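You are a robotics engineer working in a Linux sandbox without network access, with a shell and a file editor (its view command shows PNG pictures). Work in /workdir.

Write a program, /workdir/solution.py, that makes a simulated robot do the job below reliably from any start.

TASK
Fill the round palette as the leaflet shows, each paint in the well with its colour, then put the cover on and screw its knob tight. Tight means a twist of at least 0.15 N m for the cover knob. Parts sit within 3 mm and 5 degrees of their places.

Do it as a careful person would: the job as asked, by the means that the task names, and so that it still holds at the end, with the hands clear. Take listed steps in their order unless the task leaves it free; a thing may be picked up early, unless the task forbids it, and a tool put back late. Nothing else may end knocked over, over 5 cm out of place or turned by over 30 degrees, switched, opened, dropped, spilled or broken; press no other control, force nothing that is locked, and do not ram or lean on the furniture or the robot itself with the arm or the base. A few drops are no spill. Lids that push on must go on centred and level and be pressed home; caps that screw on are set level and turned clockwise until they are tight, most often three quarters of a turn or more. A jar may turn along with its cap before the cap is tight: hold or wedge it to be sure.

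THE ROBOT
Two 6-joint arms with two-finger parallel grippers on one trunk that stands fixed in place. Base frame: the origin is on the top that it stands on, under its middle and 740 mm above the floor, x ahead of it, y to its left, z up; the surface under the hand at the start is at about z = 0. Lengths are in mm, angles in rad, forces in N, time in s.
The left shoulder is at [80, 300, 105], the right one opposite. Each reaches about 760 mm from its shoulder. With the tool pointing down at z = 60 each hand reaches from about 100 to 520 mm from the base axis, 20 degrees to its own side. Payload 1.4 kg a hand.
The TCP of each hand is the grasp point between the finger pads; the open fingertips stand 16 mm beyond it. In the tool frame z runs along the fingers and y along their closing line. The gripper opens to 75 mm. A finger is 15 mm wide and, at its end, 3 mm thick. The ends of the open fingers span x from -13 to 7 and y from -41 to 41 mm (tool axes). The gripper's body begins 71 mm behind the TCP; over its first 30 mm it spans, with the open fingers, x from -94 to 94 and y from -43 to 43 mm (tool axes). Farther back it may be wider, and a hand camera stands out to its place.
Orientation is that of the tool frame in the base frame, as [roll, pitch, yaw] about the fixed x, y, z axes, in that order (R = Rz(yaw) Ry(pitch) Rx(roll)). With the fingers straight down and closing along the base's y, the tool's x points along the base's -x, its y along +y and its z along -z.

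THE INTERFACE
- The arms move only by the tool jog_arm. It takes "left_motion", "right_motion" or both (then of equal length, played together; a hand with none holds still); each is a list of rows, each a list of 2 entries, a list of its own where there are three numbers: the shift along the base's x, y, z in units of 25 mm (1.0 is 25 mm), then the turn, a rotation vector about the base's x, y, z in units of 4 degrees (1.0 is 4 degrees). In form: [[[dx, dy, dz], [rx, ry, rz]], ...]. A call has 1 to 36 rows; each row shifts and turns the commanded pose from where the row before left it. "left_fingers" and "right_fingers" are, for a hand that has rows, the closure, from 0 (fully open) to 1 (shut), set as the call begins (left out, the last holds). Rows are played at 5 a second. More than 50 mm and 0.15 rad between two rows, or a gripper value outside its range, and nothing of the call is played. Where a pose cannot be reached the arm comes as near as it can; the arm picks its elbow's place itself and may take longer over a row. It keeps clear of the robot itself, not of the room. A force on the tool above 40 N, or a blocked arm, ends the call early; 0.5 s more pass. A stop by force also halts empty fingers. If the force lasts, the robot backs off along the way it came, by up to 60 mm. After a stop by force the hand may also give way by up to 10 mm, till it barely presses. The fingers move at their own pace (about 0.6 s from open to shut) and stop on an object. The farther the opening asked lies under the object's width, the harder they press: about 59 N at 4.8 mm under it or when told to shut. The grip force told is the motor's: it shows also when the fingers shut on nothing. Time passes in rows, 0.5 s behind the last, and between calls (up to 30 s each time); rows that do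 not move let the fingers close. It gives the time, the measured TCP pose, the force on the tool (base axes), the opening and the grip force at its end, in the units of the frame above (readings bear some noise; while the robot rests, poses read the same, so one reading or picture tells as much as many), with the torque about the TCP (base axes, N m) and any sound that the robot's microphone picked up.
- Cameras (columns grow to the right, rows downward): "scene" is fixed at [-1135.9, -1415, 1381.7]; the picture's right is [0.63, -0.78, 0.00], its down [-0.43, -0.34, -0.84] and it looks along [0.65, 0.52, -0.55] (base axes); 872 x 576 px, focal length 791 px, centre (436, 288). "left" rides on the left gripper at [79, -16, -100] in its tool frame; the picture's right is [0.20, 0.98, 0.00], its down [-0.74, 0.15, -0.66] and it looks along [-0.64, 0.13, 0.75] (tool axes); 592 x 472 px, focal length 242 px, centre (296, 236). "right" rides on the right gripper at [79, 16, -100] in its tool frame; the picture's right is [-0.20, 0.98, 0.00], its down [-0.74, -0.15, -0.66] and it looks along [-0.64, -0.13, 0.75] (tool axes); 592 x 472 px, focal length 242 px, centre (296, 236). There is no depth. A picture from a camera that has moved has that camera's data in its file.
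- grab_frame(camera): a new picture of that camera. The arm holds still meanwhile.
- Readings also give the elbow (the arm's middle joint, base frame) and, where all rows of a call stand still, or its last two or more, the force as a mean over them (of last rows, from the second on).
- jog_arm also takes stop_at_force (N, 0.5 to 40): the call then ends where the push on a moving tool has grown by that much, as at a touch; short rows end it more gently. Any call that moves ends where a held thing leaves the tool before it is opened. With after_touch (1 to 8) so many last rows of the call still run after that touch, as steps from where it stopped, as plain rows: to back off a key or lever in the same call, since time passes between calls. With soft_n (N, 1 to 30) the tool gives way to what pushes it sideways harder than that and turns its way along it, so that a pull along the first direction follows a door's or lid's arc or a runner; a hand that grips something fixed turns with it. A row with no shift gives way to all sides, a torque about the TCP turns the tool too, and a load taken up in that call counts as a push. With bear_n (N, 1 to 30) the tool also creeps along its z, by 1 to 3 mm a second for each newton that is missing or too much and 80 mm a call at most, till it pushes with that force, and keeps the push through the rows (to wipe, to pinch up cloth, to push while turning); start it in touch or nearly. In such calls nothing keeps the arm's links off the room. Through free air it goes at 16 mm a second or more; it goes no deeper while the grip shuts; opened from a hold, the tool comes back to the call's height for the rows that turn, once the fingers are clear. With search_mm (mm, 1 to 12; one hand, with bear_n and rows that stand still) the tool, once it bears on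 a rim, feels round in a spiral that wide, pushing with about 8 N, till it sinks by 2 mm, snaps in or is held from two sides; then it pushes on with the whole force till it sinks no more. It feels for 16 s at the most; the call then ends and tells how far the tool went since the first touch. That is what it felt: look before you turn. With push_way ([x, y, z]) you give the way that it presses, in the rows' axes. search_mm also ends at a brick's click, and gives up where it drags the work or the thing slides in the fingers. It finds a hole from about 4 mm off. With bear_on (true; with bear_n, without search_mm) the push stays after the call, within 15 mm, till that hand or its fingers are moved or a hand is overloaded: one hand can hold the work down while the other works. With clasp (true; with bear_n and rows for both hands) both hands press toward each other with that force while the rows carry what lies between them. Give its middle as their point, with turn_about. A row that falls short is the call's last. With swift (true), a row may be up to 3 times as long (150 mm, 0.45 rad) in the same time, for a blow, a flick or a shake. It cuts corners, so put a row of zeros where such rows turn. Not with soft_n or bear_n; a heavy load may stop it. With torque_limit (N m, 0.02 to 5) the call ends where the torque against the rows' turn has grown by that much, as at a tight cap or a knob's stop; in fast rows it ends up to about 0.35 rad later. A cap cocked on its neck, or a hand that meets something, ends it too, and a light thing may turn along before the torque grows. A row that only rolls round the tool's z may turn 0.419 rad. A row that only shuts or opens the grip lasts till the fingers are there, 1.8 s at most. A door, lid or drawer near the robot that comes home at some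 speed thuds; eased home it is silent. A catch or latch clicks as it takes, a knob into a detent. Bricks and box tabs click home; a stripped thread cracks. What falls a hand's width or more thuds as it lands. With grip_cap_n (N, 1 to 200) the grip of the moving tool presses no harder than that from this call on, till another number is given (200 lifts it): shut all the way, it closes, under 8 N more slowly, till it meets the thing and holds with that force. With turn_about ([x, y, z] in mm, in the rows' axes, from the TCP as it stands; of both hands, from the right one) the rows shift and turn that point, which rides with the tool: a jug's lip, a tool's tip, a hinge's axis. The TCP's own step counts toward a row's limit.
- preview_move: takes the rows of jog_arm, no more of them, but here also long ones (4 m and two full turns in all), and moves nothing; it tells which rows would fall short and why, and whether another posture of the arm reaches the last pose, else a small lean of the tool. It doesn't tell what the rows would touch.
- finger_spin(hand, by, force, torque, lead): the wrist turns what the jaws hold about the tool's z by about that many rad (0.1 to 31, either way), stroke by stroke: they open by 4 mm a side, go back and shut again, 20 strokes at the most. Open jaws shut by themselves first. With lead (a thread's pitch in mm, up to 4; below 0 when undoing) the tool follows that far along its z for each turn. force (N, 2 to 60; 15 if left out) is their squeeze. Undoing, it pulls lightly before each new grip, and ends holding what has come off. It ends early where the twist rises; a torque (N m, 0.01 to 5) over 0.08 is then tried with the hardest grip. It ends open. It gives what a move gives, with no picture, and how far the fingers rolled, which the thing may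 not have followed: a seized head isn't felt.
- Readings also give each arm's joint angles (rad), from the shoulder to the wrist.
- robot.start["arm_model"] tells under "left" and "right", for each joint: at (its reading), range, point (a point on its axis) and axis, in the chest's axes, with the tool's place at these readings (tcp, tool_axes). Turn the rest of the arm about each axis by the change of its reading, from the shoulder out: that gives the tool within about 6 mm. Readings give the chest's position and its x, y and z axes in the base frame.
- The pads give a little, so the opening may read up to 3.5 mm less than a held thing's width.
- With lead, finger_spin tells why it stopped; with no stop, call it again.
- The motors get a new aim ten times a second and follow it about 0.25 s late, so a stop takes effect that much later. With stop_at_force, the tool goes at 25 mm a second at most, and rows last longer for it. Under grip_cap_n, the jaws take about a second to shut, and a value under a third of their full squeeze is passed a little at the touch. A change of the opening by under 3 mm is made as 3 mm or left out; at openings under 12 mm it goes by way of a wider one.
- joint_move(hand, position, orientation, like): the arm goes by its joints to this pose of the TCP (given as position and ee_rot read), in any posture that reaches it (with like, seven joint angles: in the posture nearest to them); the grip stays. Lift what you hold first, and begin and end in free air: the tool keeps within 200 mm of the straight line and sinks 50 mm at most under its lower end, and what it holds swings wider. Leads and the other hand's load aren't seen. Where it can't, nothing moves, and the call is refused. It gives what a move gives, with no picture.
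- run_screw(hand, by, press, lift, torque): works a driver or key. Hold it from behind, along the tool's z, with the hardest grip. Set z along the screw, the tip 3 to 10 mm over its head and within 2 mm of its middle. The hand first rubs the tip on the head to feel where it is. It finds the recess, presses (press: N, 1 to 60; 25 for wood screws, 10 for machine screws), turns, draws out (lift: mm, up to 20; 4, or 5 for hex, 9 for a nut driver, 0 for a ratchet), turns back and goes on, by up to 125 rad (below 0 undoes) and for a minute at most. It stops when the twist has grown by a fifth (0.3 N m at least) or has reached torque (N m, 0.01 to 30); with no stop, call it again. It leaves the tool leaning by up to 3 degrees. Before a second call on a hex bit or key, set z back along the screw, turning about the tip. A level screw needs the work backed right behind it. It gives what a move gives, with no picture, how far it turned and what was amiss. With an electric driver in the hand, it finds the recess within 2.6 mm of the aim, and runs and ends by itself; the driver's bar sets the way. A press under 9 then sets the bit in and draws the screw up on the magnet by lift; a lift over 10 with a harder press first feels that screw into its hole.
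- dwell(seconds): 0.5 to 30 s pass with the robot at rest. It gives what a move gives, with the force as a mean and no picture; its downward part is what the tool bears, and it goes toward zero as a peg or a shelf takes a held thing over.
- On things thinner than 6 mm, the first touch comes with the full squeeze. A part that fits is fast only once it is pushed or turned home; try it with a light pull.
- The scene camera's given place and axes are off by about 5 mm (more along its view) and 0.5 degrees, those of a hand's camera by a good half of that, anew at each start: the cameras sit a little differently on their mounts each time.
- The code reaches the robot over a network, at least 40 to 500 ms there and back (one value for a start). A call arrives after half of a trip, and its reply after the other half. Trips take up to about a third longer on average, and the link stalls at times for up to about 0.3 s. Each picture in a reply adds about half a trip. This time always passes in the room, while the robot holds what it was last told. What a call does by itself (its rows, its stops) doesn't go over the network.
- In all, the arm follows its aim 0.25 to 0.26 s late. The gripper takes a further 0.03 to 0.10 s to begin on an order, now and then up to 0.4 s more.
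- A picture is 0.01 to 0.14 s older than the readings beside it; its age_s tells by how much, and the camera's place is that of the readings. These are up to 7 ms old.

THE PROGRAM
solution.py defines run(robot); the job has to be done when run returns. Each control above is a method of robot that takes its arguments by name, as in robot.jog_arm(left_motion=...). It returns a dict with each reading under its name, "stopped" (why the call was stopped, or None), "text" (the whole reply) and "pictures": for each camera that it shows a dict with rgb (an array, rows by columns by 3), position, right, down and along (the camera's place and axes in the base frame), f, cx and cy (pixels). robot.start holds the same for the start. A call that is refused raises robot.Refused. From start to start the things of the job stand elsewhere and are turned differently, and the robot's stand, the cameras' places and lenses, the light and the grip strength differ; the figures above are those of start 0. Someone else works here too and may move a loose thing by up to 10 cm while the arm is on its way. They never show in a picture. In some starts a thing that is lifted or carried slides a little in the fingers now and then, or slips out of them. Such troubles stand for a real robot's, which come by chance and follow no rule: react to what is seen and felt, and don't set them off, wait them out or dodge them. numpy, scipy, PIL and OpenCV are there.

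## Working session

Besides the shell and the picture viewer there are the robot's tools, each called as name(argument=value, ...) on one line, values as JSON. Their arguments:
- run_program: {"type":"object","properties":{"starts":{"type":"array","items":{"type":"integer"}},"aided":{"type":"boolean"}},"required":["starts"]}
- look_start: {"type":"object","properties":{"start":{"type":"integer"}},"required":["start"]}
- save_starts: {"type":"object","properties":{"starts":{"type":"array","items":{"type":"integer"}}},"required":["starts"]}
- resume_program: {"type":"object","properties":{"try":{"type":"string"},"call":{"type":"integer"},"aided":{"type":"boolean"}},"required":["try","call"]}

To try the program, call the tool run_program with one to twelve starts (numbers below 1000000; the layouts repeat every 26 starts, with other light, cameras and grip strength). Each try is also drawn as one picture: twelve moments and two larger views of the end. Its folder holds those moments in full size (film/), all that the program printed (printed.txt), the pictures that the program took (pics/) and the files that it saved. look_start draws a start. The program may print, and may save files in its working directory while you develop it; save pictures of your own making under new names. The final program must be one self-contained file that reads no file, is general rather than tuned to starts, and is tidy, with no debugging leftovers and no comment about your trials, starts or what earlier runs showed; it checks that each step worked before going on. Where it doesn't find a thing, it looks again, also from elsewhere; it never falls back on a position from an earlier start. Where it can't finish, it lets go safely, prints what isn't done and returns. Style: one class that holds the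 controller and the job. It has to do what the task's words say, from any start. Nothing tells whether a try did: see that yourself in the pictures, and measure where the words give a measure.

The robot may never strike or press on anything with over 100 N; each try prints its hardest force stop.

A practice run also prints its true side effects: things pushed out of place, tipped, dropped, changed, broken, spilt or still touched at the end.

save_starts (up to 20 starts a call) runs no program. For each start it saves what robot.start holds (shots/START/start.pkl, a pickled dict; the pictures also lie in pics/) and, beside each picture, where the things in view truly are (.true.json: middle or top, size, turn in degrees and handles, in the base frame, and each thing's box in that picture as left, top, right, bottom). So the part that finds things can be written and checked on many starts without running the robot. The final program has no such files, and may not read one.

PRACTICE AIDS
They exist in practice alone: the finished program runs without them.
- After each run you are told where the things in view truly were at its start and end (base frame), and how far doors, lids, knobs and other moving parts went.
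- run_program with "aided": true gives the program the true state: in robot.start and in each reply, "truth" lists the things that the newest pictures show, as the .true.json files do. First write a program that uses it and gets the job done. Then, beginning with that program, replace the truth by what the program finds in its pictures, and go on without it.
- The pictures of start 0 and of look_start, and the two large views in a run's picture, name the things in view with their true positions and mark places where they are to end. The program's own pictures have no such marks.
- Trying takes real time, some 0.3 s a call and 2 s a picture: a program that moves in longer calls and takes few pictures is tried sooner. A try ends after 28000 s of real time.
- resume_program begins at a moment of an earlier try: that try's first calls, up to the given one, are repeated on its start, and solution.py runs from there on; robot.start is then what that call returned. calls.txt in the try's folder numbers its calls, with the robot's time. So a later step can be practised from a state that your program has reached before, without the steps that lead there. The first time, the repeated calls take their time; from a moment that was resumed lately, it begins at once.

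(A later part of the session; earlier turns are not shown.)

```bash
cd /workdir && ls && cat mk.sh build.sh && wc -l src/*.py core.py solution.py && ls runs | tail -15
```

```text
__pycache__
build.sh
core.py
dev0.py
dev1.py
dev10.py
dev11.py
dev12.py
dev13.py
dev14.py
dev15.py
dev16.py
dev17.py
dev18.py
dev19.py
dev2.py
dev20.py
dev21.py
dev22.py
dev23.py
dev24.py
dev25.py
dev26.py
dev27.py
dev28.py
dev29.py
dev3.py
dev30.py
dev31.py
dev32.py
dev33.py
dev34.py
dev35.py
dev36.py
dev37.py
dev38.py
dev39.py
dev4.py
dev40.py
dev41.py
dev42.py
dev43.py
dev44.py
dev45.py
dev46.py
dev47.py
dev48.py
dev49.py
dev5.py
dev50.py
dev51.py
dev52.py
dev53.py
dev54.py
dev55.py
dev56.py
dev57.py
dev58.py
dev59.py
dev6.py
dev60.py
dev61.py
dev62.py
dev63.py
dev64.py
dev65.py
dev66.py
dev67.py
dev68.py
dev69.py
dev7.py
dev70.py
dev71.py
dev72.py
dev73.py
dev74.py
dev75.py
dev76.py
dev77.py
dev78.py
dev79.py
dev8.py
dev80.py
dev81.py
dev82.py
dev9.py
devlib.py
e1.py
e10.py
e11.py
e12.py
e2.py
e3.py
e4.py
e5.py
e6.py
e7.py
e8.py
e9.py
ed.py
kin.py
mk.sh
mont.py
pics
runs
shots
solution.py
src
start0
tmp
#!/bin/bash
cd /workdir; ./build.sh; cat core.py src/z_dev.py src/z_$1.py > solution.py; python3 -c "import solution"
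#!/bin/bash
cd /workdir; cat src/[a-y]_*.py > core.py
   395 src/a_head.py
   208 src/b_model.py
   471 src/c_see.py
   190 src/d_move.py
   185 src/e_plan.py
   265 src/f_job.py
    79 src/g_knob.py
    75 src/h_main.py
    84 src/z_dev.py
    21 src/z_drop.py
    28 src/z_drop2.py
    23 src/z_exp1.py
    22 src/z_exp10.py
     9 src/z_exp11.py
    29 src/z_exp2.py
    13 src/z_exp3.py
    11 src/z_exp4.py
    11 src/z_exp5.py
    44 src/z_exp6.py
    19 src/z_exp7.py
    33 src/z_exp8.py
    38 src/z_exp9.py
     6 src/z_full.py
    14 src/z_pitch.py
    18 src/z_reent.py
    23 src/z_shake.py
    15 src/z_tilt.py
  1868 core.py
  1958 solution.py
  6155 total
044_start85
045_start78
045_start85
046_start100
046_start101
046_start102
046_start103
046_start104
046_start105
046_start106
046_start95
046_start96
046_start97
046_start98
046_start99
```

```bash
cd /workdir && cat src/e_plan.py src/f_job.py
```

```text
    # ------------------------------------------------------------ planning

    def leeway(self, hand, tool, width, rise=24):
        """How far a hand stays from the robot's body at a pose and behind it, if the arm reaches both."""
        gaps = []
        for z in (0, rise):
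            joints = self.joints_for(hand, backed(tool, z), 0.03)
            if joints is None:
                return -np.inf
            gaps.append(self.body_gap(hand, joints, width))
        return min(gaps)

    def can_work(self, hand, tool, rise=24):
        return self.leeway(hand, tool, 55, rise) > 18

    def hindrance(self, hand, tool, width):
        """How many poses round a grip the controller refuses an empty hand; endless if on the way to it."""
        if self.leeway(hand, tool, width) > 25:
            return 0
        self.take_turn(hand)
        if abs(self.readings[hand + "_grip_width"] - width) > 2:
            self.set_fingers(hand, width)
        try:
            way = self.route(hand, backed(tool, HOVER), width)[::2]
            way += [self.aim_at(hand, backed(tool, z)) for z in (20, 10, 0)]
        except OutOfReach:
            return np.inf
        ring = [self.joints_for(hand, frame(radius * out) @ tool) for radius in (4, 8) for out in spokes(6)]
        reached = [joints for joints in ring if joints is not None]
        refused = self.refused(hand, way + reached)
        return np.inf if refused and refused[0] < len(way) else len(refused) + len(ring) - len(reached)

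    def gaps(self, name, points):
        """How far points stay from all things but the named one, the leaflet included."""
        things = dict(self.known)
        if "palette" in things and name != "palette":
            things.update({part: things["palette"] @ seat_of(part) for part in self.seated})
        things.pop(name, None)
        return np.min([self.leaflet_gap(points) - 8] + [gap_to(*thing, points) for thing in things.items()], 0)

    def room(self, name, pose, hold):
        """How far the gripper, opened for this hold, stays from the table and the other things."""
        points = carry(pose @ hold, gripper_points(opening_for(name, hold)))
        return min(25.0, points[:, 2].min() + 10, self.gaps(name, points).min())

    def seat_turns(self, name, hold, palette):
        """The turns about its axis at which a part held so may be fitted, the best first."""
        if name in PANS:
            return [0.0]
        if name in POTS:
            yaws = np.array([0, 180, 12, -12, 168, 192]) * DEG
        else:
            swing = self.posture_of("right", palette @ hold_of(name, 0))[0]
            yaws = swing - yaw_of(palette) + np.array([0, 30, -30, 60, -60, 90, -90]) * DEG
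        return yaws - yaw_of(hold @ TOOL_DOWN)

    def seat_for(self, name, hold, shift=(0, 0, 0)):
        """The pose in the palette's frame at which the right hand can fit a part held so, or None."""
        width = width_of(name, hold)
        low = carry(hold, gripper_points(width))[:, 2].min() < TIPS_ABOVE_FOOT[kind_of(name)] - 3
        askew = width > WIDTH[kind_of(name)] + 3 or lean_of(hold @ TOOL_DOWN) > 7 * DEG
        if name != "cover" and (low or askew or length(hold[:2, 3]) > 9):
            return None
        palette, rise = frame(shift) @ self.known["palette"], clearing_z(name) - seat_of(name)[2, 3] - 5
        for turn in self.seat_turns(name, hold, palette):
            seat = seat_of(name) @ upright(0, 0, 0, turn)
            if self.can_work("right", palette @ seat @ hold, rise):
                return seat
        return None

    def reaches_seat(self, name, shift=(0, 0, 0)):
        """Whether the right hand can fit a part at all, with the palette shifted so."""
        return any(self.seat_for(name, hold_of(name, turn * DEG), shift) is not None for turn in (-90, 90))

    def misses(self, tool):
        """How often something was tried in vain at about this tool pose."""
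        return sum(length(difference(tool, tried) * [60, 60, 60, 1, 1, 1]) < 25 for tried in self.tried)

    def holds(self, hand, name, pose, slants):
        """The ways in which a hand can grip a part at pose, each with what it costs.

        A slant is the hand's tilt, its sway and its skew to the part's faces, in degrees."""
        found = []
        for turn, (tilt, sway, skew) in itertools.product((90, 270) if name in PANS else range(0, 360, 15), slants):
            hold = hold_of(name, (turn + skew) * DEG, tilt * DEG, sway * DEG)
            tool = pose @ hold
            leeway = self.leeway(hand, tool, opening_for(name, hold))
            room = self.room(name, pose, hold) if leeway > -5 else 0
            if room > 2:
                cost = abs(tilt) + 3 * (abs(sway) + abs(skew)) + 4 * abs(self.posture_of(hand, tool)[5])
                cost += 150 / room + 3 * max(20 - leeway, 0)
                found.append((cost + 100 * self.misses(tool), hand, hold))
        return found

    def fitting_holds(self, name, pose):
        """The holds from which the right hand can go on to fit the part, the best first."""
        found = sorted(self.holds("right", name, pose, [(0, 0, 0)]), key=lambda way: way[0])
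        later = not self.reaches_seat(name)
        return (hold for cost, _, hold in found if cost < 100 and (later or self.seat_for(name, hold) is not None))

    def slanted_holds(self, name):
        """The ways in which either hand can grip a thing where it is, the best first."""
        sideways = [(0, -6, 6, -12, 12), (0, -15, 15, -30, 30)] if name in PANS else [(0,), (0,)]
        slants = list(itertools.product(range(-40, 41, 8), *sideways))
        ways = [way for hand in HANDS for way in self.holds(hand, name, self.known[name], slants)]
        yield from (way[1:] for way in sorted(ways, key=lambda way: way[0])[:60])

    def is_free(self, name, pose, hold, gap):
        """Whether a part held so can be set down at pose, with this gap to all other things."""
        footprint = carry(pose, OUTLINES[kind_of(name)][::3, 0] * [1, 1, 0])
        return self.gaps(name, footprint).min() > gap + 3 and self.room(name, pose, hold) > gap

    def free_spot(self, hand, name, hold):
        """Where a hand can set down a part held so, for the right hand to take and fit it; or None.

        A part whose turn has not come is only put out of the way."""
        spots = grid(300, 20) + [200, -160, 0]
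        gaps = self.gaps(name, spots) - (20 if name in PANS else RADIUS[kind_of(name)])
        reach = length(spots[:, :2] - self.arms["right"].base[:2])
        way = length(spots - self.known[name][:3, 3])
        usable = (gaps > 8) & (reach > 210) & (reach < 440) & (spots[:, 0] > 160)
        costs = 1200 / gaps.clip(1, 60) + np.abs(reach - 330) / 6 + way / 30 + (spots[:, 0] - 345).clip(0)
        for tool in self.tried:
            usable &= length(spots[:, :2] - tool[:2, 3]) > 50
        if name != self.due():
            usable, costs = usable & (way > 80), costs + spots[:, 1] / 3
        for spot in spots[usable][np.argsort(costs[usable])]:
            poses = [upright(*spot, turn) for turn in np.arange(0, 360, 15) * DEG]
            poses = [pose for pose in poses
                     if self.can_work(hand, pose @ hold) and self.is_free(name, pose, hold, 6)]
            poses.sort(key=lambda pose: abs(self.posture_of(hand, pose @ hold)[5]))
            for pose in poses[:None if name in PANS else 1]:
                if all(next(self.fitting_holds(name, pose @ upright(0, 0, 0, turn)), None) is not None
                       for turn in (0, -0.15, 0.15)):
                    return pose
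        return None

    def plan_grip(self, name):
        """Which hand can take a part and how, or None.  If it can be, so that it is fitted at once."""
        pose = self.known[name]
        direct = [("right", hold) for hold in itertools.islice(self.fitting_holds(name, pose), 8)]
        best, least, hopeless = None, np.inf, []
        for rank, (hand, hold) in enumerate(itertools.chain(direct, self.slanted_holds(name))):
            if hopeless.count(hand) > 5:
                continue
            cost = rank + 8 * self.hindrance(hand, pose @ hold, opening_for(name, hold))
            if cost < least and (rank < len(direct) or self.free_spot(hand, name, hold) is not None):
                best, least = (hand, hold), cost
            elif cost < least:
                hopeless.append(hand)
            if least <= rank + 1:
                break
        return best

    def plan_fetch(self, name):
        """What to take next, with which hand and how: this part, or else one that is in its way."""
        way = self.plan_grip(name)
        if way:
            return name, *way
        others = [other for other in self.known if other not in (name, "palette")]
        for other in sorted(others, key=lambda other: length((self.known[other] - self.known[name])[:2, 3])):
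            pose = self.known.pop(other)
            helps = self.plan_grip(name)
            self.known[other] = pose
            way = helps and self.plan_grip(other)
            if way:
                return other, *way
        raise Failure("there is no way to take it and bring it to its seat")

    def plan_slide(self):
        """The shortest free shift of the palette that brings its empty seats within reach.

        Gives it with the hand and the hold on the post that can make it."""
        pose, rim = self.known["palette"], PALETTE_RADIUS * spokes(48)
        shifts, ways = grid(100, 10), list(self.slanted_holds("palette"))
        for shift in shifts[np.argsort(length(shifts))]:
            swept = carry(pose, rim) + np.linspace(0.3, 1, 6)[:, None, None] * shift
            if self.gaps("palette", swept).min() > 0 and all(
                    self.reaches_seat(name, shift + slip) for name in PARTS if name not in self.seated
                    for slip in 8 * spokes(4)):
                for hand, hold in ways:
                    if self.can_work(hand, frame(shift) @ pose @ hold):
                        return hand, hold, shift
        raise Failure("the palette is out of reach")

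    # ------------------------------------------------------------ fetching

    def missing(self, names):
        return [name for name in names if name not in self.known and name not in self.seated]

    def survey(self, wanted):
        """Look round the table until the wanted things are found, first with the nearer hand."""
        for nearer, (hand, *lookout) in itertools.product((True, False), LOOKOUTS):
            sides = ["left" if kind_of(name) in ("pan", "knob") and name not in self.lost else "right"
                     for name in self.missing(wanted)]
            if any((side == hand) == nearer for side in sides):
                self.take_turn(hand)
                with contextlib.suppress(OutOfReach):
                    self.travel(hand, self.lookout(hand, *lookout), None if self.arms[hand].held else OPEN_WIDTH)
                self.see_all(self.look(hand), self.missing(wanted))

    def find(self, name):
        self.survey([name])
        if self.missing([name]):
            raise NotFound(f"{title_of(name)} is nowhere to be seen")

    def grips(self, hand, width):
        """Whether the fingers are about so far apart."""
        return abs(self.readings[hand + "_grip_width"] - width) < max(5, 0.15 * width)

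    def has_load(self, hand):
        return self.grips(hand, width_of(self.arms[hand].held, self.arms[hand].grip))

    def grasp(self, hand, name, hold):
        """Close a hand on a thing.  Gives its pose in the hand, or None if it lies somewhere else."""
        pose = self.known[name]
        self.take_turn(hand)
        self.tried.append(pose @ hold)
        self.travel(hand, backed(pose @ hold, HOVER), opening_for(name, hold))
        for step, height in enumerate([HOVER, 20] + [0] * 6):
            if height < HOVER:
                self.settle(hand, backed(pose @ hold, height), 8 if height else 12)
            view = self.look(hand)
            if name == "palette":
                seen = self.see_palette(view)
            elif height == HOVER:
                seen = self.see_all(view, [name])[name]
            else:
                seen = self.see_part(view, name, trusted=True)
                seen = pose if seen is None and self.looks_like(view, name, pose) else seen
            if seen is None:
                self.known.pop(name, None)
            if seen is None or length((seen - pose)[:2, 3]) > 25:
                self.lift(hand, HOVER + 10 - height)
                return None
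            if self.known[name][2, 3] == 0:
                seen = upright(*seen[:3, 3], yaw_of(seen))
            pose = seen if name in PANS else seen @ upright(0, 0, 0, yaw_of(inverse(seen) @ pose))
            error = difference(view.tool, pose @ hold)
            if height == 0 and length(error[3:5]) < max(1.5, step / 2) and abs(error[5]) < step / 2:
                break
        self.set_fingers(hand, 0)
        if width_of(name, hold) > WIDTH[kind_of(name)] + 3:
            view, skew = self.look(hand), np.arctan(hold[1, 1] / hold[0, 1])
            poses = [pose @ upright(0, 0, 0, turn) for turn in np.linspace(0, skew, 11)]
            pose = self.best_match(view, name, OUTLINES["pan"], poses, grid(16, 1), view.clear)
        grip = inverse(view.tool) @ pose
        if not self.grips(hand, width_of(name, grip)):
            self.set_fingers(hand, opening_for(name, hold))
            self.take_as_lost(name)
            raise Failure("the fingers did not close on it")
        return grip

    def pick(self, name, hand, hold):
        """Take a part up, unless it turns out to lie somewhere else."""
        arm, grip = self.arms[hand], self.grasp(hand, name, hold)
        if grip is not None:
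            arm.held, arm.grip = name, grip
            arm.grip[1, 3] = 0
            self.lift(hand, 30 if self.known[name][2, 3] == 0 else POST_Z - self.known[name][2, 3])
            self.check_load(self.look(hand))
            self.lost.discard(name)
            self.tried.clear()

    def slide_palette(self):
        """Draw the palette by its post to where the right hand reaches its empty seats."""
        hand, hold, shift = self.plan_slide()
        if self.grasp(hand, "palette", hold) is None:
            return
        arm, start, way = self.arms[hand], self.tool_pose(hand), unit(shift)
        for _ in range(int(length(shift) / 8) + 14):
            done = (self.tool_pose(hand) - start)[:3, 3] @ way
            if done > length(shift):
                break
            lack = self.aim_at(hand, frame((done + 8) * way) @ start) - self.read_joints(hand)
            self.play(hand, self.paced(hand, [arm.aim + lack], 4))
        self.play(hand, self.paced(hand, [self.read_joints(hand)], 10))
        self.set_fingers(hand, opening_for("palette", hold))
        self.lift(hand, 40)
        self.see_all(self.look(hand))
        self.tried.clear()

    def check_load(self, view):
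        if not (self.has_load(view.hand) and self.see_load(view)):
            raise Failure("it does not show between the fingers")

    def release(self, hand, gap):
        arm = self.arms[hand]
        self.set_fingers(hand, min(width_of(arm.held, arm.grip) + 2 * gap, OPEN_WIDTH))
        arm.held = None

    def over_spot(self, hand, spot, height):
        """The tool pose that holds a hand's part so high over a spot."""
        arm = self.arms[hand]
        return raised(spot @ resting_hold(arm.held, arm.grip), height)

    def lower_onto(self, hand, spot):
        """Set the held part on the spot under it and let go."""
        self.settle(hand, self.over_spot(hand, spot, 0.5), 6)
        self.known[self.arms[hand].held] = spot
        self.release(hand, 8)
        self.tried.clear()
        self.lift(hand, 30)

    def set_down(self, hand):
        """Put the held part on a free spot where the right hand can take it."""
        arm = self.arms[hand]
        for _ in range(3):
            spot = self.free_spot(hand, arm.held, resting_hold(arm.held, arm.grip))
            if spot is None:
                break
            self.travel(hand, self.over_spot(hand, spot, 34))
            view = self.look(hand)
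            self.see_all(view, self.missing(PARTS))
            if not self.has_load(hand):
                raise Failure("it is no longer in the fingers")
            self.see_load(view)
            self.tried.append(self.over_spot(hand, spot, 0))
            if self.is_free(arm.held, spot, resting_hold(arm.held, arm.grip), 1):
                return self.lower_onto(hand, spot)
        raise Failure("there is no free spot for it")

    def fetch(self, name):
        """Get a part into the right hand, held so that it can be fitted, unless it is in its seat."""
        right = self.arms["right"]
        for _ in range(20):
            holder = next((hand for hand in HANDS if self.arms[hand].held), None)
            self.find("palette")
            if name in self.seated or right.held == name and self.seat_for(name, inverse(right.grip)) is not None:
                return
            if holder:
                self.set_down(holder)
            elif name not in self.known:
                self.find(name)
            elif self.reaches_seat(name):
                self.pick(*self.plan_fetch(name))
            else:
                self.slide_palette()
        raise Failure("it could not be taken")

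    # ------------------------------------------------------------ fitting

    def over_seat(self, seat, z):
        """The tool pose that holds the right hand's part over a seat, with its foot at z."""
        return raised(self.known["palette"] @ seat, z - seat[2, 3]) @ inverse(self.arms["right"].grip)

    def sight(self):
        """Look at the palette and the held part.  Tells whether the palette is where it was."""
        view, before = self.look("right"), self.known["palette"]
        seen = self.see_palette(view)
        self.check_load(view)
        if seen is None:
            del self.known["palette"]
        return seen is not None and length((seen - before)[:2, 3]) < 10

    def approach(self, name):
        """Bring the held part to just above its seat.  Gives the seat."""
        for _ in range(4):
            self.find("palette")
            seat = self.seat_for(name, inverse(self.arms["right"].grip))
            if seat is None:
                raise Failure("its seat is out of reach")
            self.travel("right", self.over_seat(seat, clearing_z(name)))
            if self.sight():
                self.settle("right", self.over_seat(seat, MOUTH_Z[kind_of(name)] + 6), 10)
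                if self.sight():
                    return seat
                self.lift("right", clearing_z(name) - MOUTH_Z[kind_of(name)])
        raise Failure("the palette does not stay in its place")

    def load_z(self):
        return (self.tool_pose("right") @ self.arms["right"].grip)[2, 3]

    def shake_down(self, seat, z, width):
        """Lower the held part to z, shaking it so that it finds its way in."""
        end = self.aim_at("right", self.over_seat(seat, z))
        path = np.linspace(self.arms["right"].aim, end, max(round(self.load_z() - z), 2))
        widths = np.r_[np.full(len(path), width), np.linspace(width, 0.3, 6)]
        self.play("right", self.shaken(np.vstack([path, [end] * 6]), widths))

    def gauge_depth(self, z):
        """The held part rests with its foot at z: that tells how far it is from the camera."""
        arm, view = self.arms["right"], self.look("right")
        palette = self.see_palette(view)
        self.check_load(view)
        if palette is not None:
            part = view.tool @ arm.grip
            ray = carry(part, [0, 0, HEIGHT[kind_of(arm.held)]]) - view.pose[:3, 3]
            excess = (inverse(palette) @ part)[2, 3] - z
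            if abs(excess) < 7:
                arm.grip = inverse(view.tool) @ frame(-ray * excess / ray[2]) @ part

    def bounce(self, name, seat):
        """Gauge the held part where it sits up on the edge of its seat, and raise it again."""
        mouth = MOUTH_Z[kind_of(name)]
        self.gauge_depth(mouth - 0.5)
        self.lift("right", 16)
        self.settle("right", self.over_seat(seat, mouth + 6), 8)
        return seat if self.sight() else self.approach(name)

    def insert(self, name):
        """Lower the held part into its seat, feeling round for it if it sits up on the edge."""
        seat, mouth, sink = self.approach(name), MOUTH_Z[kind_of(name)], SINK[kind_of(name)]
        if name == "knob":
            beside = seat @ frame(7 * inverse(self.arms["right"].grip)[:3, 1])
            self.settle("right", self.over_seat(beside, mouth + 6), 4)
            self.shake_down(beside, mouth - 6, 1.2)
            seat = self.bounce(name, seat)
        for attempt, offset in enumerate(np.vstack([np.zeros((2, 3)), 1.6 * spokes(6)])):
            aim = seat @ frame(offset + ([-0.6, 0, 0] if name in PANS else 0))
            self.shake_down(aim, mouth - sink - 3, 2.3 if attempt else 1.6)
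            if self.load_z() < mouth - 0.5 - sink / 2:
                return seat
            seat = self.bounce(name, seat)
        raise Failure("it does not go into its seat")

    def take_back(self, name, tool):
        """Close the right hand again where it let go of a part."""
        arm = self.arms["right"]
        self.set_fingers("right", width_of(name, arm.grip) + (8 if name in PANS else 16))
        self.settle("right", backed(tool, 20), 6)
        self.settle("right", tool, 8)
        self.set_fingers("right", 0)
        if self.grips("right", width_of(name, arm.grip)):
            arm.held, self.known[name] = name, tool @ arm.grip
            self.lost.discard(name)

    def fit_part(self, name):
        """Put a part into its place and check that it sits there.  The knob stays in the fingers."""
        self.fetch(name)
        if name in self.seated:
            return
        seat = self.insert(name)
        if name == "knob":
            self.arms["right"].held = None
            return self.take_as_seated(name)
        if name == "cover":
            self.shake_down(seat, RIM_Z - 3, 1.2)
        tool = self.tool_pose("right")
        self.release("right", 4)
        self.take_as_lost(name)
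        for _ in range(2):
            self.lift("right", 30)
            self.see_all(self.look("right"))
            if name in self.seated:
                return
        if name not in self.known:
            self.take_back(name, tool)
        raise Failure("it does not sit in its seat")
```

```bash
cd /workdir && cat src/c_see.py
```

```text
    # ------------------------------------------------------------ seeing

    def look(self, hand):
        """A new picture of a hand's camera, ready for fitting."""
        return self.new_view(hand, self.robot.grab_frame(camera=hand)["pictures"][hand])

    def new_view(self, hand, picture):
        rgb = np.asarray(picture["rgb"], np.float32)
        view = SimpleNamespace(
            hand=hand, joints=self.read_joints(hand), focal=picture["f"], channels={},
            centre=np.array([picture["cx"], picture["cy"]]), width=self.readings[hand + "_grip_width"])
        self.pose_view(view)
        view.clear = self.unhidden(view, np.ones(rgb.shape[:2], np.uint8),
                                   [carry(view.tool, hull) for hull in gripper_hulls(view.width)])
        arm = self.arms[hand]
        self.drift(hand, length(view.joints - arm.looked_from))
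        arm.looked_from = view.joints
        body = [(x, y, z) for x, z in ((-14, -105), (-14, -115), (-6, -80)) for y in range(-15, 16)]
        pixels = np.minimum(project(view, carry(view.tool, body)), np.array(rgb.shape[1::-1]) - 6)
        arm.greys.append(sample(cv2.blur(rgb, (9, 9)), pixels).mean(0))
        arm.levels.append(np.median(rgb[view.clear > 0, 1]))
        grey = np.sum(arm.greys, 0)
        view.rgb = rgb * (grey[1] / grey * 100 / np.median(arm.levels)).astype(np.float32)
        view.hsv = cv2.cvtColor(cv2.GaussianBlur(view.rgb, (0, 0), 1.0), cv2.COLOR_RGB2HSV)
        return view

    def pose_view(self, view):
        view.tool = self.true_pose(view.hand, view.joints)
        view.pose = view.tool @ self.mount_of(view.hand)

    @staticmethod
    def unhidden(view, clear, hulls):
        """A copy of the mask clear without what lies behind these hulls, or at the border."""
        clear = clear.copy()
        for hull in hulls:
            if ((hull - view.pose[:3, 3]) @ view.pose[:3, 2]).min() > 5:
                corners = cv2.convexHull(np.round(project(view, hull)).astype(np.int32))
                cv2.fillConvexPoly(clear, corners, 0)
                cv2.polylines(clear, [corners], True, 0, 5)
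        cv2.rectangle(clear, (0, 0), (clear.shape[1] - 1, clear.shape[0] - 1), 0, 7)
        return clear

    @staticmethod
    def channel(view, name):
        """The grey picture in which a thing's outline shows best, and its blurred gradient."""
        key = name if name in (*PANS, "paints", "cover") else "dark" if name in ("knob", "fingers") else "white"
        if key not in view.channels:
            if key in PANS:
                tint = np.array(PAINTS[key][3], np.float32)
                image = view.rgb @ unit(tint.mean() - tint).astype(np.float32)
            elif key == "paints":
                image = -100 * np.ptp(view.rgb, axis=2) / (view.rgb.max(2) + 20)
            else:
                image = view.rgb @ np.float32(MIXES[key])
            soft = cv2.GaussianBlur(image, (0, 0), 1.1)
            gradient = np.stack(np.gradient(soft)[::-1], -1)
            view.channels[key] = cv2.GaussianBlur(image, (0, 0), 0.6), gradient
        return view.channels[key]

    def edge_pixels(self, view, name, edges, shifts=np.zeros(3)):
        """Pixels of placed edges, their normals towards the bright side, and which of them show."""
        places = edges[:, 0] + shifts
        pixels = project(view, places)
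        along = unit(project(view, places + 0.2 * edges[:, 1]) - pixels)
        normals = np.stack([-along[..., 1], along[..., 0]], -1)
        bright = project(view, places + 0.2 * edges[:, 2]) - pixels
        bright += 1e-6 * sample(self.channel(view, name)[1], pixels)
        normals *= np.sign((bright * normals).sum(-1, keepdims=True))
        return pixels, normals, ((view.pose[:3, 3] - places) * edges[:, 3]).sum(-1) >= 0

    def match(self, view, name, outline, pose, shifts, clear):
        """For each shift of pose, how well the outline lies on edges of the picture (0 to 1)."""
        edges = placed(pose, outline[::1 + len(outline) // 70])
        pixels, normals, shows = self.edge_pixels(view, name, edges, shifts[:, None])
        shows &= sample(clear, pixels) > 0
        gradient = sample(self.channel(view, name)[1], pixels)
        strength = (gradient * normals).sum(-1) / (length(gradient) + 2.0)
        return (strength * shows).sum(1) / (shows.sum(1) + 0.15 * len(edges))

    def best_match(self, view, name, outline, poses, shifts, clear):
        scores = np.array([self.match(view, name, outline, pose, shifts, clear) for pose in poses])
        which, shift = np.unravel_index(scores.argmax(), scores.shape)
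        return frame(shifts[shift]) @ poses[which]

    @staticmethod
    def find_edges(image, pixels, normals, reach, least):
        """How far along each normal the steepest rise lies, and whether it is at least so steep."""
        steps = np.arange(-reach - 1, reach + 1.01, 0.25)
        spots = pixels[:, None] + normals[:, None] * steps[:, None] - 0.5
        along = (normals[:, ::-1] * [-1, 1])[:, None]
        profile = sum(cv2.remap(image, (spots + side * along).astype(np.float32), None, cv2.INTER_CUBIC,
                                borderMode=cv2.BORDER_REPLICATE) for side in (-1, 0, 1)) / 3
        rise = profile[:, 4:] - profile[:, :-4]
        peak = rise[:, 1:-1].argmax(1) + 1
        before, top, after = (rise[np.arange(len(peak)), peak + i] for i in (-1, 0, 1))
        offsets = steps[peak + 2] + 0.125 * np.clip(
            (before - after) / np.minimum(before - 2 * top + after, -1e-6), -2, 2)
        return offsets, (top > least) & (np.abs(offsets) < reach)

    def fit(self, view, name, outline, pose, prior, clear, reaches=(4, 3, 2, 1.5, 1.5)):
        """Fit an outline to the picture, starting from pose.  prior is a pose and its covariance."""
        image, stiffness = self.channel(view, name)[0], np.linalg.inv(prior[1])
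        for reach in reaches:
            edges = placed(pose, outline)
            pixels, normals, shows = self.edge_pixels(view, name, edges)
            used = shows & (sample(clear, pixels) > 0)
            if used.sum() < 12:
                return None
            places, pixels, normals = edges[used, 0], pixels[used], normals[used]
            offsets, sharp = self.find_edges(image, pixels, normals, reach,
                                             0.8 + 0.02 * sample(view.hsv[..., 2], pixels))
            by_shift = np.stack([((project(view, places + 0.05 * axis) - pixels) * normals).sum(1)
                                 for axis in np.eye(3)], 1) / 0.05
            rows = np.hstack([np.cross(places - pose[:3, 3], by_shift), by_shift])
            step, errors = np.zeros(6), offsets
            for scale in np.array([0.7, 0.4, 0.25, 0.25]) * reach:
                weights = sharp / (1 + (errors / scale) ** 2) ** 2 / 0.4 ** 2
                information = rows.T @ (rows * weights[:, None]) + stiffness
                step = np.linalg.solve(information, rows.T @ (weights * offsets)
                                       + stiffness @ difference(prior[0], pose))
                errors = offsets - rows @ step
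            pose = nudged(pose, step)
        quality = (sharp & (np.abs(errors) < 0.47 * reach)).mean()
        if name == "palette":
            tilt = scale = 0.001
        else:
            tilt, scale = 0.006, max(0.006, 0.2 / length(pixels.std(0)), 0.1 * (0.85 - quality))
        ray = np.r_[0, 0, 0, pose[:3, 3] - view.pose[:3, 3]] * scale
        bias = np.outer(ray, ray) + np.diag([tilt, tilt, 0.001, 0.1, 0.1, 0.1]) ** 2
        return SimpleNamespace(pose=pose, covariance=2 * np.linalg.inv(information) + bias,
                               count=used.sum(), shown=used.sum() / shows.sum(), quality=quality)

    def table_prior(self, view, pose):
        """What is known beforehand of a thing that stands level near pose."""
        states = self.arms[view.hand].states
        by_arm = self.sensitivity(view.hand, view.joints, pose[:3, 3])
        doubt = by_arm @ self.covariance[states, states] @ by_arm.T
        return pose, 2 * doubt + np.diag([0.025, 0.025, 0.3, 10, 10, 2.5]) ** 2

    def see_fingers(self, view):
        """Learn from the sight of the wide open fingers how the camera sits on the hand."""
        outline, everywhere = OUTLINES["fingers"], np.ones_like(view.clear)
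        shifts = np.concatenate([grid(8, 1) + [0, 0, depth] for depth in (-4, 0, 4)]) @ view.pose[:3, :3].T
        guess = self.best_match(view, "fingers", outline, [view.tool], shifts, everywhere)
        prior = view.tool, np.diag([0.002] * 3 + [4] * 3) ** 2
        fit = self.fit(view, "fingers", outline, guess, prior, everywhere, (3, 2, 1.5))
        if fit and fit.quality > 0.8:
            rows = np.zeros((3, len(self.state)))
            rows[:, self.arms[view.hand].states][:, MOUNT] = -self.sensitivity(
                view.hand, view.joints, view.tool[:3, 3])[3:, MOUNT]
            self.learn(rows, (fit.pose - view.tool)[:3, 3], fit.covariance[3:, 3:] + np.eye(3) * 0.3 ** 2)

    def palette_mask(self, view, palette, names):
        """Where the palette is hidden neither by the named parts nor by the hand and its load."""
        arm = self.arms[view.hand]
        hulls = [carry(palette, HULLS["palette"])]
        hulls += [carry(palette @ seat_of(name), HULLS[kind_of(name)]) for name in names]
        if arm.held:
            hulls.append(carry(view.tool @ arm.grip, HULLS[kind_of(arm.held)]))
        return self.unhidden(view, view.clear, hulls)

    def palette_guess(self, view):
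        """The palette's pose from its dabs of colour, or None."""
        dabs, pixels, spots = [], [], []
        for colour, bearing in PANS.items():
            _, _, stats, centres = cv2.connectedComponentsWithStats(
                paint_mask(view.hsv, colour).astype(np.uint8) & view.clear)
            for size, pixel in zip(stats[1:, 4], centres[1:] + 0.5):
                spot, right, below = cast(view, pixel + [[0, 0], [1, 0], [0, 1]], RIM_Z)
                area = size * length(np.cross(right - spot, below - spot))
                if size < 8 or area < 30 or area > (2500 if colour in self.seated else 550):
                    continue
                radius, z = (DAB_RADII[1], RIM_Z) if area < 130 else (DAB_RADII[0], FLOOR_Z)
                if area >= 130 and colour in self.seated:
                    z += HEIGHT["pan"]
                dabs.append([radius * np.cos(bearing * DEG), radius * np.sin(bearing * DEG), z])
                pixels.append(pixel)
                spots.append(cast(view, pixel, z))
        dabs, pixels, spots = np.array(dabs), np.array(pixels), np.array(spots)
        pose, agreed = None, np.zeros(len(dabs), bool)
        for i, j in itertools.combinations(range(len(dabs)), 2):
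            model, seen = (dabs[i] - dabs[j])[:2], (spots[i] - spots[j])[:2]
            if length(model) > 50 and abs(length(seen) / length(model) - 1) < 0.12:
                turn = upright(0, 0, 0, np.arctan2(seen[1], seen[0]) - np.arctan2(model[1], model[0]))
                guess = frame((spots[i] - carry(turn, dabs[i])) * [1, 1, 0]) @ turn
                near = length(carry(guess, dabs) - spots) < 9
                if near.sum() > max(agreed.sum(), 3):
                    pose, agreed = guess, near
        if pose is None:
            return None
        start, doubt = self.table_prior(view, pose)
        for scale in (8, 4, 2, 1.5, 1.5):
            now = project(view, carry(pose, dabs[agreed]))
            rows = np.stack([(project(view, carry(nudged(pose, 1e-3 * axis), dabs[agreed])) - now).ravel()
                             for axis in np.eye(6)], 1) / 1e-3
            errors = pixels[agreed] - now
            weights = np.repeat(1 / (1 + (length(errors) / scale) ** 2), 2)
            stiffness = np.linalg.inv(doubt)
            pose = nudged(pose, np.linalg.solve(
                rows.T @ (rows * weights[:, None]) + stiffness,
                rows.T @ (weights * errors.ravel()) + stiffness @ difference(start, pose)))
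        return pose

    def fit_bare_palette(self, view, guess):
        """Fit the palette by its own edges alone."""
        outline, clear = OUTLINES["palette"], self.palette_mask(view, guess, self.seated)
        start = self.best_match(view, "palette", outline, [guess], grid(4.5, 1.5), clear)
        prior = self.table_prior(view, upright(*start[:2, 3], 0, yaw_of(start)))
        fit = self.fit(view, "palette", outline, start, prior, clear)
        return fit if fit and fit.count > 60 and fit.quality > 0.55 else None

    def fit_full_palette(self, view, guess):
        """Fit the palette by the pans in it, which have some play, and then by what shows of its edges."""
        paints = [placed(seat_of(name), OUTLINES["pan"][::3]) for name in self.seated if name in PANS]
        if len(paints) < 4:
            return None
        outline = np.concatenate(paints)
        clear = self.palette_mask(view, guess, [name for name in self.seated if name in ("cover", "knob")])
        start = self.best_match(view, "paints", outline, [guess], grid(7.5, 1.5), clear)
        prior = self.table_prior(view, upright(*start[:2, 3], 0, yaw_of(start)))
        rough = self.fit(view, "paints", outline, start, prior, clear, (12, 9, 6, 4, 3))
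        if not rough or rough.count < 60 or rough.quality < 0.7:
            return None
        prior = rough.pose, rough.covariance + np.diag([0.003, 0.003, 0.005, 0.5, 0.5, 0.5]) ** 2
        clear = self.palette_mask(view, rough.pose, self.seated)
        fit = self.fit(view, "palette", OUTLINES["palette"], rough.pose, prior, clear, (3, 2, 1.5, 1.5))
        return fit if fit and fit.quality > 0.75 - 0.05 * len(paints) else None

    def see_palette(self, view):
        """The palette's pose in this view, or None."""
        guesses = [guess for guess in (self.palette_guess(view), self.known.get("palette")) if guess is not None]
        fit = next(filter(None, (self.fit_full_palette(view, guess) for guess in guesses)), None)
        fit = fit or max(filter(None, (self.fit_bare_palette(view, guess) for guess in guesses)),
                         key=lambda found: found.quality, default=None)
        if not fit:
            return None
        pose = self.absorb(view, "palette", fit)
        if pose is not None:
            yaw, x, y = self.state[self.states_of("palette")]
            self.known["palette"] = upright(x, y, 0, yaw)
        return pose

    def guesses(self, view, name, z=0.0):
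        """Upright poses at the level z at which the picture may show a part, the likeliest first."""
        kind, top = kind_of(name), z + HEIGHT[kind_of(name)]
        outline, found = OUTLINES[kind], []
        if kind == "pan":
            _, _, stats, centres = cv2.connectedComponentsWithStats(
                paint_mask(view.hsv, name).astype(np.uint8) & view.clear)
            for size, pixel in zip(stats[1:, 4], centres[1:] + 0.5):
                spot, right, below = cast(view, pixel + [[0, 0], [1, 0], [0, 1]], top)
                area = size * length(np.cross(right - spot, below - spot))
                if size > 100 and 600 < area < 3200 and length(spot - view.pose[:3, 3]) < 430:
                    poses = [upright(*spot[:2], z, yaw) for yaw in np.arange(0, 360, 6) * DEG]
                    found.append(self.best_match(view, name, outline, poses,
                                                 grid(6 if area > 1400 else 12, 2), view.clear))
            return found
        shifts = grid(330, 1) + view.tool[:3, 3] * [1, 1, 0]
        pixels = project(view, shifts + [0, 0, top])
        hsv, shown = sample(view.hsv, pixels), sample(view.clear, pixels) > 0
        wood = wood_mask(hsv) & shown
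        around = cv2.blur(np.float32(wood).reshape(661, 661), (61, 61)).ravel()
        dark = hsv[:, 2] < {"pot": 150, "cover": 85, "knob": 60}[kind]
        likely = self.gaps(name, shifts) < RADIUS[kind] if z else around > 0.25
        shifts = shifts[dark & shown & ~wood & likely] + [0, 0, z]
        middle = outline[length(outline[:, 0]) < 50]
        scores = self.match(view, name, middle[::3], np.eye(4), shifts, view.clear)
        while len(found) < 8 and len(scores) and scores.max() > 0.2:
            best = shifts[scores.argmax()]
            found.append(frame(best))
            scores[length(shifts - best) < 12] = 0
        return found

    def looks_like(self, view, name, pose):
        """Whether the colours at this pose are those of the named part."""
        kind = kind_of(name)

        def colours(points, image=view.hsv):
            pixels = project(view, carry(pose, points + [0, 0, HEIGHT[kind]]))
            return sample(image, pixels[sample(view.clear, pixels) > 0])

        inside = colours(np.concatenate([radius * spokes(16) for radius in (6.5, 8, 9.5)]))
        if len(inside) < 10:
            return False
        _, saturation, value = np.median(inside, 0)
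        if kind == "pan":
            return paint_mask(colours(grid(14, 2)), name).mean() > 0.4
        if kind == "knob":
            return value < 75 and saturation < 0.3
        if kind == "cover":
            return value > 50 and saturation < 0.2 and colours(spokes(8) * 2)[:, 2].sum() < 8 * 0.7 * value
        return self.paint_in_pot(view, pose) == name

    @staticmethod
    def paint_in_pot(view, pose):
        """The paint in a pot at this pose, told by its shade against the white rim beside it; or None."""
        out = spokes(32)
        pixels = np.float32([project(view, carry(pose, radius * out + [0, 0, HEIGHT["pot"]]))
                             for radius in (9.5, 12.75, 16)])
        shown = sample(view.clear, pixels).all(0)
        far = (out @ carry(inverse(pose), view.pose[:3, 3]) < 0)[shown]
        paint, rim, outside = cv2.remap(view.rgb, pixels - 0.5, None, cv2.INTER_LINEAR)[:, shown] + 1
        if shown.sum() < 8 or (rim[far, 2] > 1.15 * outside[far, 2]).sum() < 0.5 * far.sum():
            return None
        shade, redness = np.median(paint[:, 1] / rim[:, 1]), np.median(1 - paint[:, 2] / paint[:, 0])
        if shade > 0.8:
            return None
        return "brown" if redness > 0.2 else "black" if shade < 0.42 else "grey"

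    def on_wood(self, view, name, pose):
        """Whether there is bare table round a part, as there is not round its print on the leaflet."""
        reach = 41 if name in PANS else 16
        pixels = project(view, carry(pose, np.concatenate([(reach + gap) * spokes(32) for gap in (8, 22)])))
        hsv = sample(view.hsv, pixels[sample(view.clear, pixels) > 0])
        return wood_mask(hsv).sum() > 0.35 * len(hsv) + 2

    def see_part(self, view, name, search=True, trusted=False):
        """The pose of a part that stands on the table, or None.

        Without search, it is only looked for near its known place; if trusted, it is taken to be
        the same part there even though its colours are lost in the hand's shade."""
        outline, (near, anywhere) = OUTLINES[kind_of(name)], MATCH[kind_of(name)]

        def starts():
            if name in self.known and self.known[name][2, 3] == 0:
                yield self.best_match(view, name, outline, [self.known[name]], grid(14, 1), view.clear)
            if search:
                yield from self.guesses(view, name)

        for guess in starts():
            fit = self.fit(view, name, outline, guess, self.table_prior(view, guess), view.clear)
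            if not fit or fit.shown < 0.55:
                continue
            off = length((fit.pose - self.known[name])[:2, 3]) if name in self.known else np.inf
            sight = (view.pose - fit.pose)[:3, 3]
            if fit.quality < (0.5 if name == "knob" and length(sight) < 200 and off < 30 else near):
                continue
            if not (trusted and off < 8 or self.looks_like(view, name, fit.pose)):
                continue
            plain = fit.quality > anywhere and self.on_wood(view, name, fit.pose)
            steep = unit(sight)[2] > 0.47 or length(sight) < 170
            pose = self.absorb(view, name, fit) if steep and (off < 30 or plain) else None
            if pose is not None:
                self.known[name] = upright(*pose[:2, 3], 0, yaw_of(pose))
                return pose
        return self.see_stray(view, name, trusted) if name in self.lost else None

    def see_stray(self, view, name, trusted):
        """The pose of a part that has fallen onto something and lies there, perhaps askew; or None."""
        outline, top, camera = OUTLINES[kind_of(name)], HEIGHT[kind_of(name)], view.pose[:3, 3]
        highest = 50 if name == "knob" else 60

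        def starts():
            if name in self.known:
                yield self.best_match(view, name, outline, [self.known[name]], grid(10, 1), view.clear), 0.06, 2
            for guess in self.guesses(view, name, RIM_Z):
                for step in (1, 0.4, 0.15):
                    middle = carry(guess, [0, 0, top])
                    leans = np.vstack([np.zeros(3), 12 * DEG * spokes(6), 24 * DEG * spokes(12)])
                    rises = np.outer([-16, -8, 0, 8, 16, 24], (middle - camera) / (middle - camera)[2])
                    poses = [frame(middle + step * rise, step * lean) @ frame(-middle) @ guess
                             for rise in rises for lean in leans]
                    guess = self.best_match(view, name, outline, poses, step * grid(3, 1.5), view.clear)
                yield guess, 0.15, 6

        for guess, turn, rise in starts():
            prior = guess, np.diag([turn, turn, 0.3, 10, 10, rise]) ** 2
            fit = self.fit(view, name, outline, guess, prior, view.clear, (6, 4, 3, 2, 1.5, 1.5))
            if not fit or fit.shown < 0.55 or fit.quality < 0.75 or not 1 < fit.pose[2, 3] < highest:
                continue
            same = trusted and name in self.known and length((fit.pose - self.known[name])[:3, 3]) < 8
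            if self.gaps(name, fit.pose[:3, 3] * [1, 1, 0]) < RADIUS[kind_of(name)] and (
                    same or self.looks_like(view, name, fit.pose) and not self.hides_ring(view, fit.pose, top)):
                self.known[name] = fit.pose
                return fit.pose
        return None

    def hides_ring(self, view, pose, top):
        """Whether what seems a part's top is rather one of the palette's rings, or a pot in it."""
        if "palette" not in self.known:
            return False
        rings = [carry(self.known["palette"] @ seat_of(pot), [0, 0, HEIGHT["pot"] if pot in self.seated else 9])
                 for pot in POTS]
        return length(project(view, np.array(rings)) - project(view, carry(pose, [0, 0, top]))).min() < 6

    def see_leaflet(self, view):
        """Add to the map of the bare table, and place the leaflet in the gap that it leaves there."""
        pixels = project(view, TABLE)
        weights = sample(view.clear, pixels) * unit(view.pose[:3, 3] - TABLE)[..., 2] ** 4
        self.bare += weights * np.where(wood_mask(sample(view.hsv, pixels)), 3, -1)
        x, y = np.abs(np.mgrid[-10:11, -50:51] * 5.0 - [[[22.5]], [[0]]])
        inside = (x < 25) & (y < LEAFLET_WIDTH / 2)
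        pattern = np.where(inside, -1.0, x < 50) * np.where(y > LEAFLET_WIDTH / 2 - 40, 3, 1)
        scores = cv2.filter2D(np.tanh(self.bare * 50), -1, pattern, borderType=cv2.BORDER_CONSTANT)
        scores[TABLE[..., 0] < 300] = 0
        self.leaflet = TABLE.reshape(-1, 3)[scores.argmax()] - [8, 0, 0] if scores.max() > 600 else None

    def see_all(self, view, sought=()):
        """Bring the known places up to date, and search the whole picture for the things sought.

        Gives the poses of the loose parts as this view shows them."""
        palette, due = self.see_palette(view), self.due()
        if palette is not None and due in self.lost and self.is_seated(view, due, palette):
            self.take_as_seated(due)
        loads = [arm.held for arm in self.arms.values()]
        seen = {name: self.see_part(view, name, name in sought or name in PANS)
                for name in PARTS if name not in self.seated and name not in loads}
        if "grey" in seen and self.is_glare():
            del self.known["grey"]
            seen["grey"] = None
        self.see_leaflet(view)
        return seen

    def is_glare(self):
        """Whether what was taken for the grey pot is another one, with glare on its paint."""
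        places = {pot: self.known[pot][:3, 3] for pot in POTS if pot in self.known}
        grey = places.pop("grey", np.inf)
        return any(length(place - grey) < 15 for place in places.values())

    def see_load(self, view):
        """Find how the held part lies in the fingers.  Tells whether it was seen there."""
        arm = self.arms[view.hand]
        name, outline, expected = arm.held, HELD_OUTLINES[kind_of(arm.held)], view.tool @ arm.grip
        axes, clear = np.kron(np.eye(2), view.tool[:3, :3]), view.clear
        if name in POTS and expected[2, 3] < POST_Z - 30 and "palette" in self.known:
            post = cylinder(5, expected[2, 3] + HEIGHT["pot"], POST_Z)
            clear = self.unhidden(view, clear, [carry(self.known["palette"], post)])

        def fitted(guess, spread):
            prior = expected, axes @ np.diag(spread) ** 2 @ axes.T
            return self.fit(view, name, outline, guess, prior, clear, (2.5, 2, 1.5, 1.5))

        fit = fitted(expected, [0.005, 0.004, 0.03, 1.5, 0.7, 0.1])
        quality = fit.quality if fit and length((fit.pose - expected)[:3, 3]) < 1.8 else 0
        if quality < 0.55:
            turns = itertools.product((-10, -5, 0, 5, 10) if name in PANS else (0,), range(-40, 41, 5))
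            poses = [view.tool @ frame((0, 0, 8), np.array([sway, tilt, 0]) * DEG) @ frame((0, 0, -8)) @ arm.grip
                     for sway, tilt in turns]
            shifts = grid(12, 1)[:, [0, 2, 1]] @ view.tool[:3, :3].T
            slid = fitted(self.best_match(view, name, outline, poses, shifts, clear),
                          [0.05, 0.1, 0.03, 4, 0.7, 3])
            if slid and slid.count > 32 and slid.quality > max(quality + 0.2, 0.6):
                fit = slid
        if not fit or fit.quality < 0.4:
            return False
        arm.grip = inverse(view.tool) @ fit.pose
        return True

    def is_seated(self, view, name, palette):
        """Whether a part sits in its seat, level and right down; the knob, whether it is on the post."""
        if length((view.pose - palette)[:3, 3]) > 330:
            return False
        if name == "knob":
            return self.see_knob(view, palette, POST_Z - 8) is not None
        seat = palette @ seat_of(name)
        prior = seat, np.diag([0.03, 0.03, 0.03, 1.5, 1.5, 1.5]) ** 2
        clear = self.palette_mask(view, palette, []) if name in POTS else view.clear
        fit = self.fit(view, name, OUTLINES[kind_of(name)], seat, prior, clear)
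        if not fit or fit.quality < (0.5 if name == "cover" else 0.7):
            return False
        error, ray = difference(fit.pose, seat), unit(view.pose[:3, 3] - seat[:3, 3])
        return length(np.cross(error[3:], ray)) < 2.2 and -7 < error[3:] @ ray < 4 and length(error[:2]) < 3 * DEG

    def see_knob(self, view, palette, z):
        """How high the knob's foot is on the post, looking near z; None if it isn't there."""
        outline, shifts = OUTLINES["knob"], np.outer(np.arange(-6, 6, 0.5), [0, 0, 1])
        guess = self.best_match(view, "knob", outline, [raised(palette, z)], shifts, view.clear)
        prior = guess, np.diag([0.003, 0.003, 0.01, 0.2, 0.2, 3]) ** 2
        fit = self.fit(view, "knob", outline, guess, prior, view.clear)
        return (inverse(palette) @ fit.pose)[2, 3] if fit and fit.quality > 0.45 else None
```

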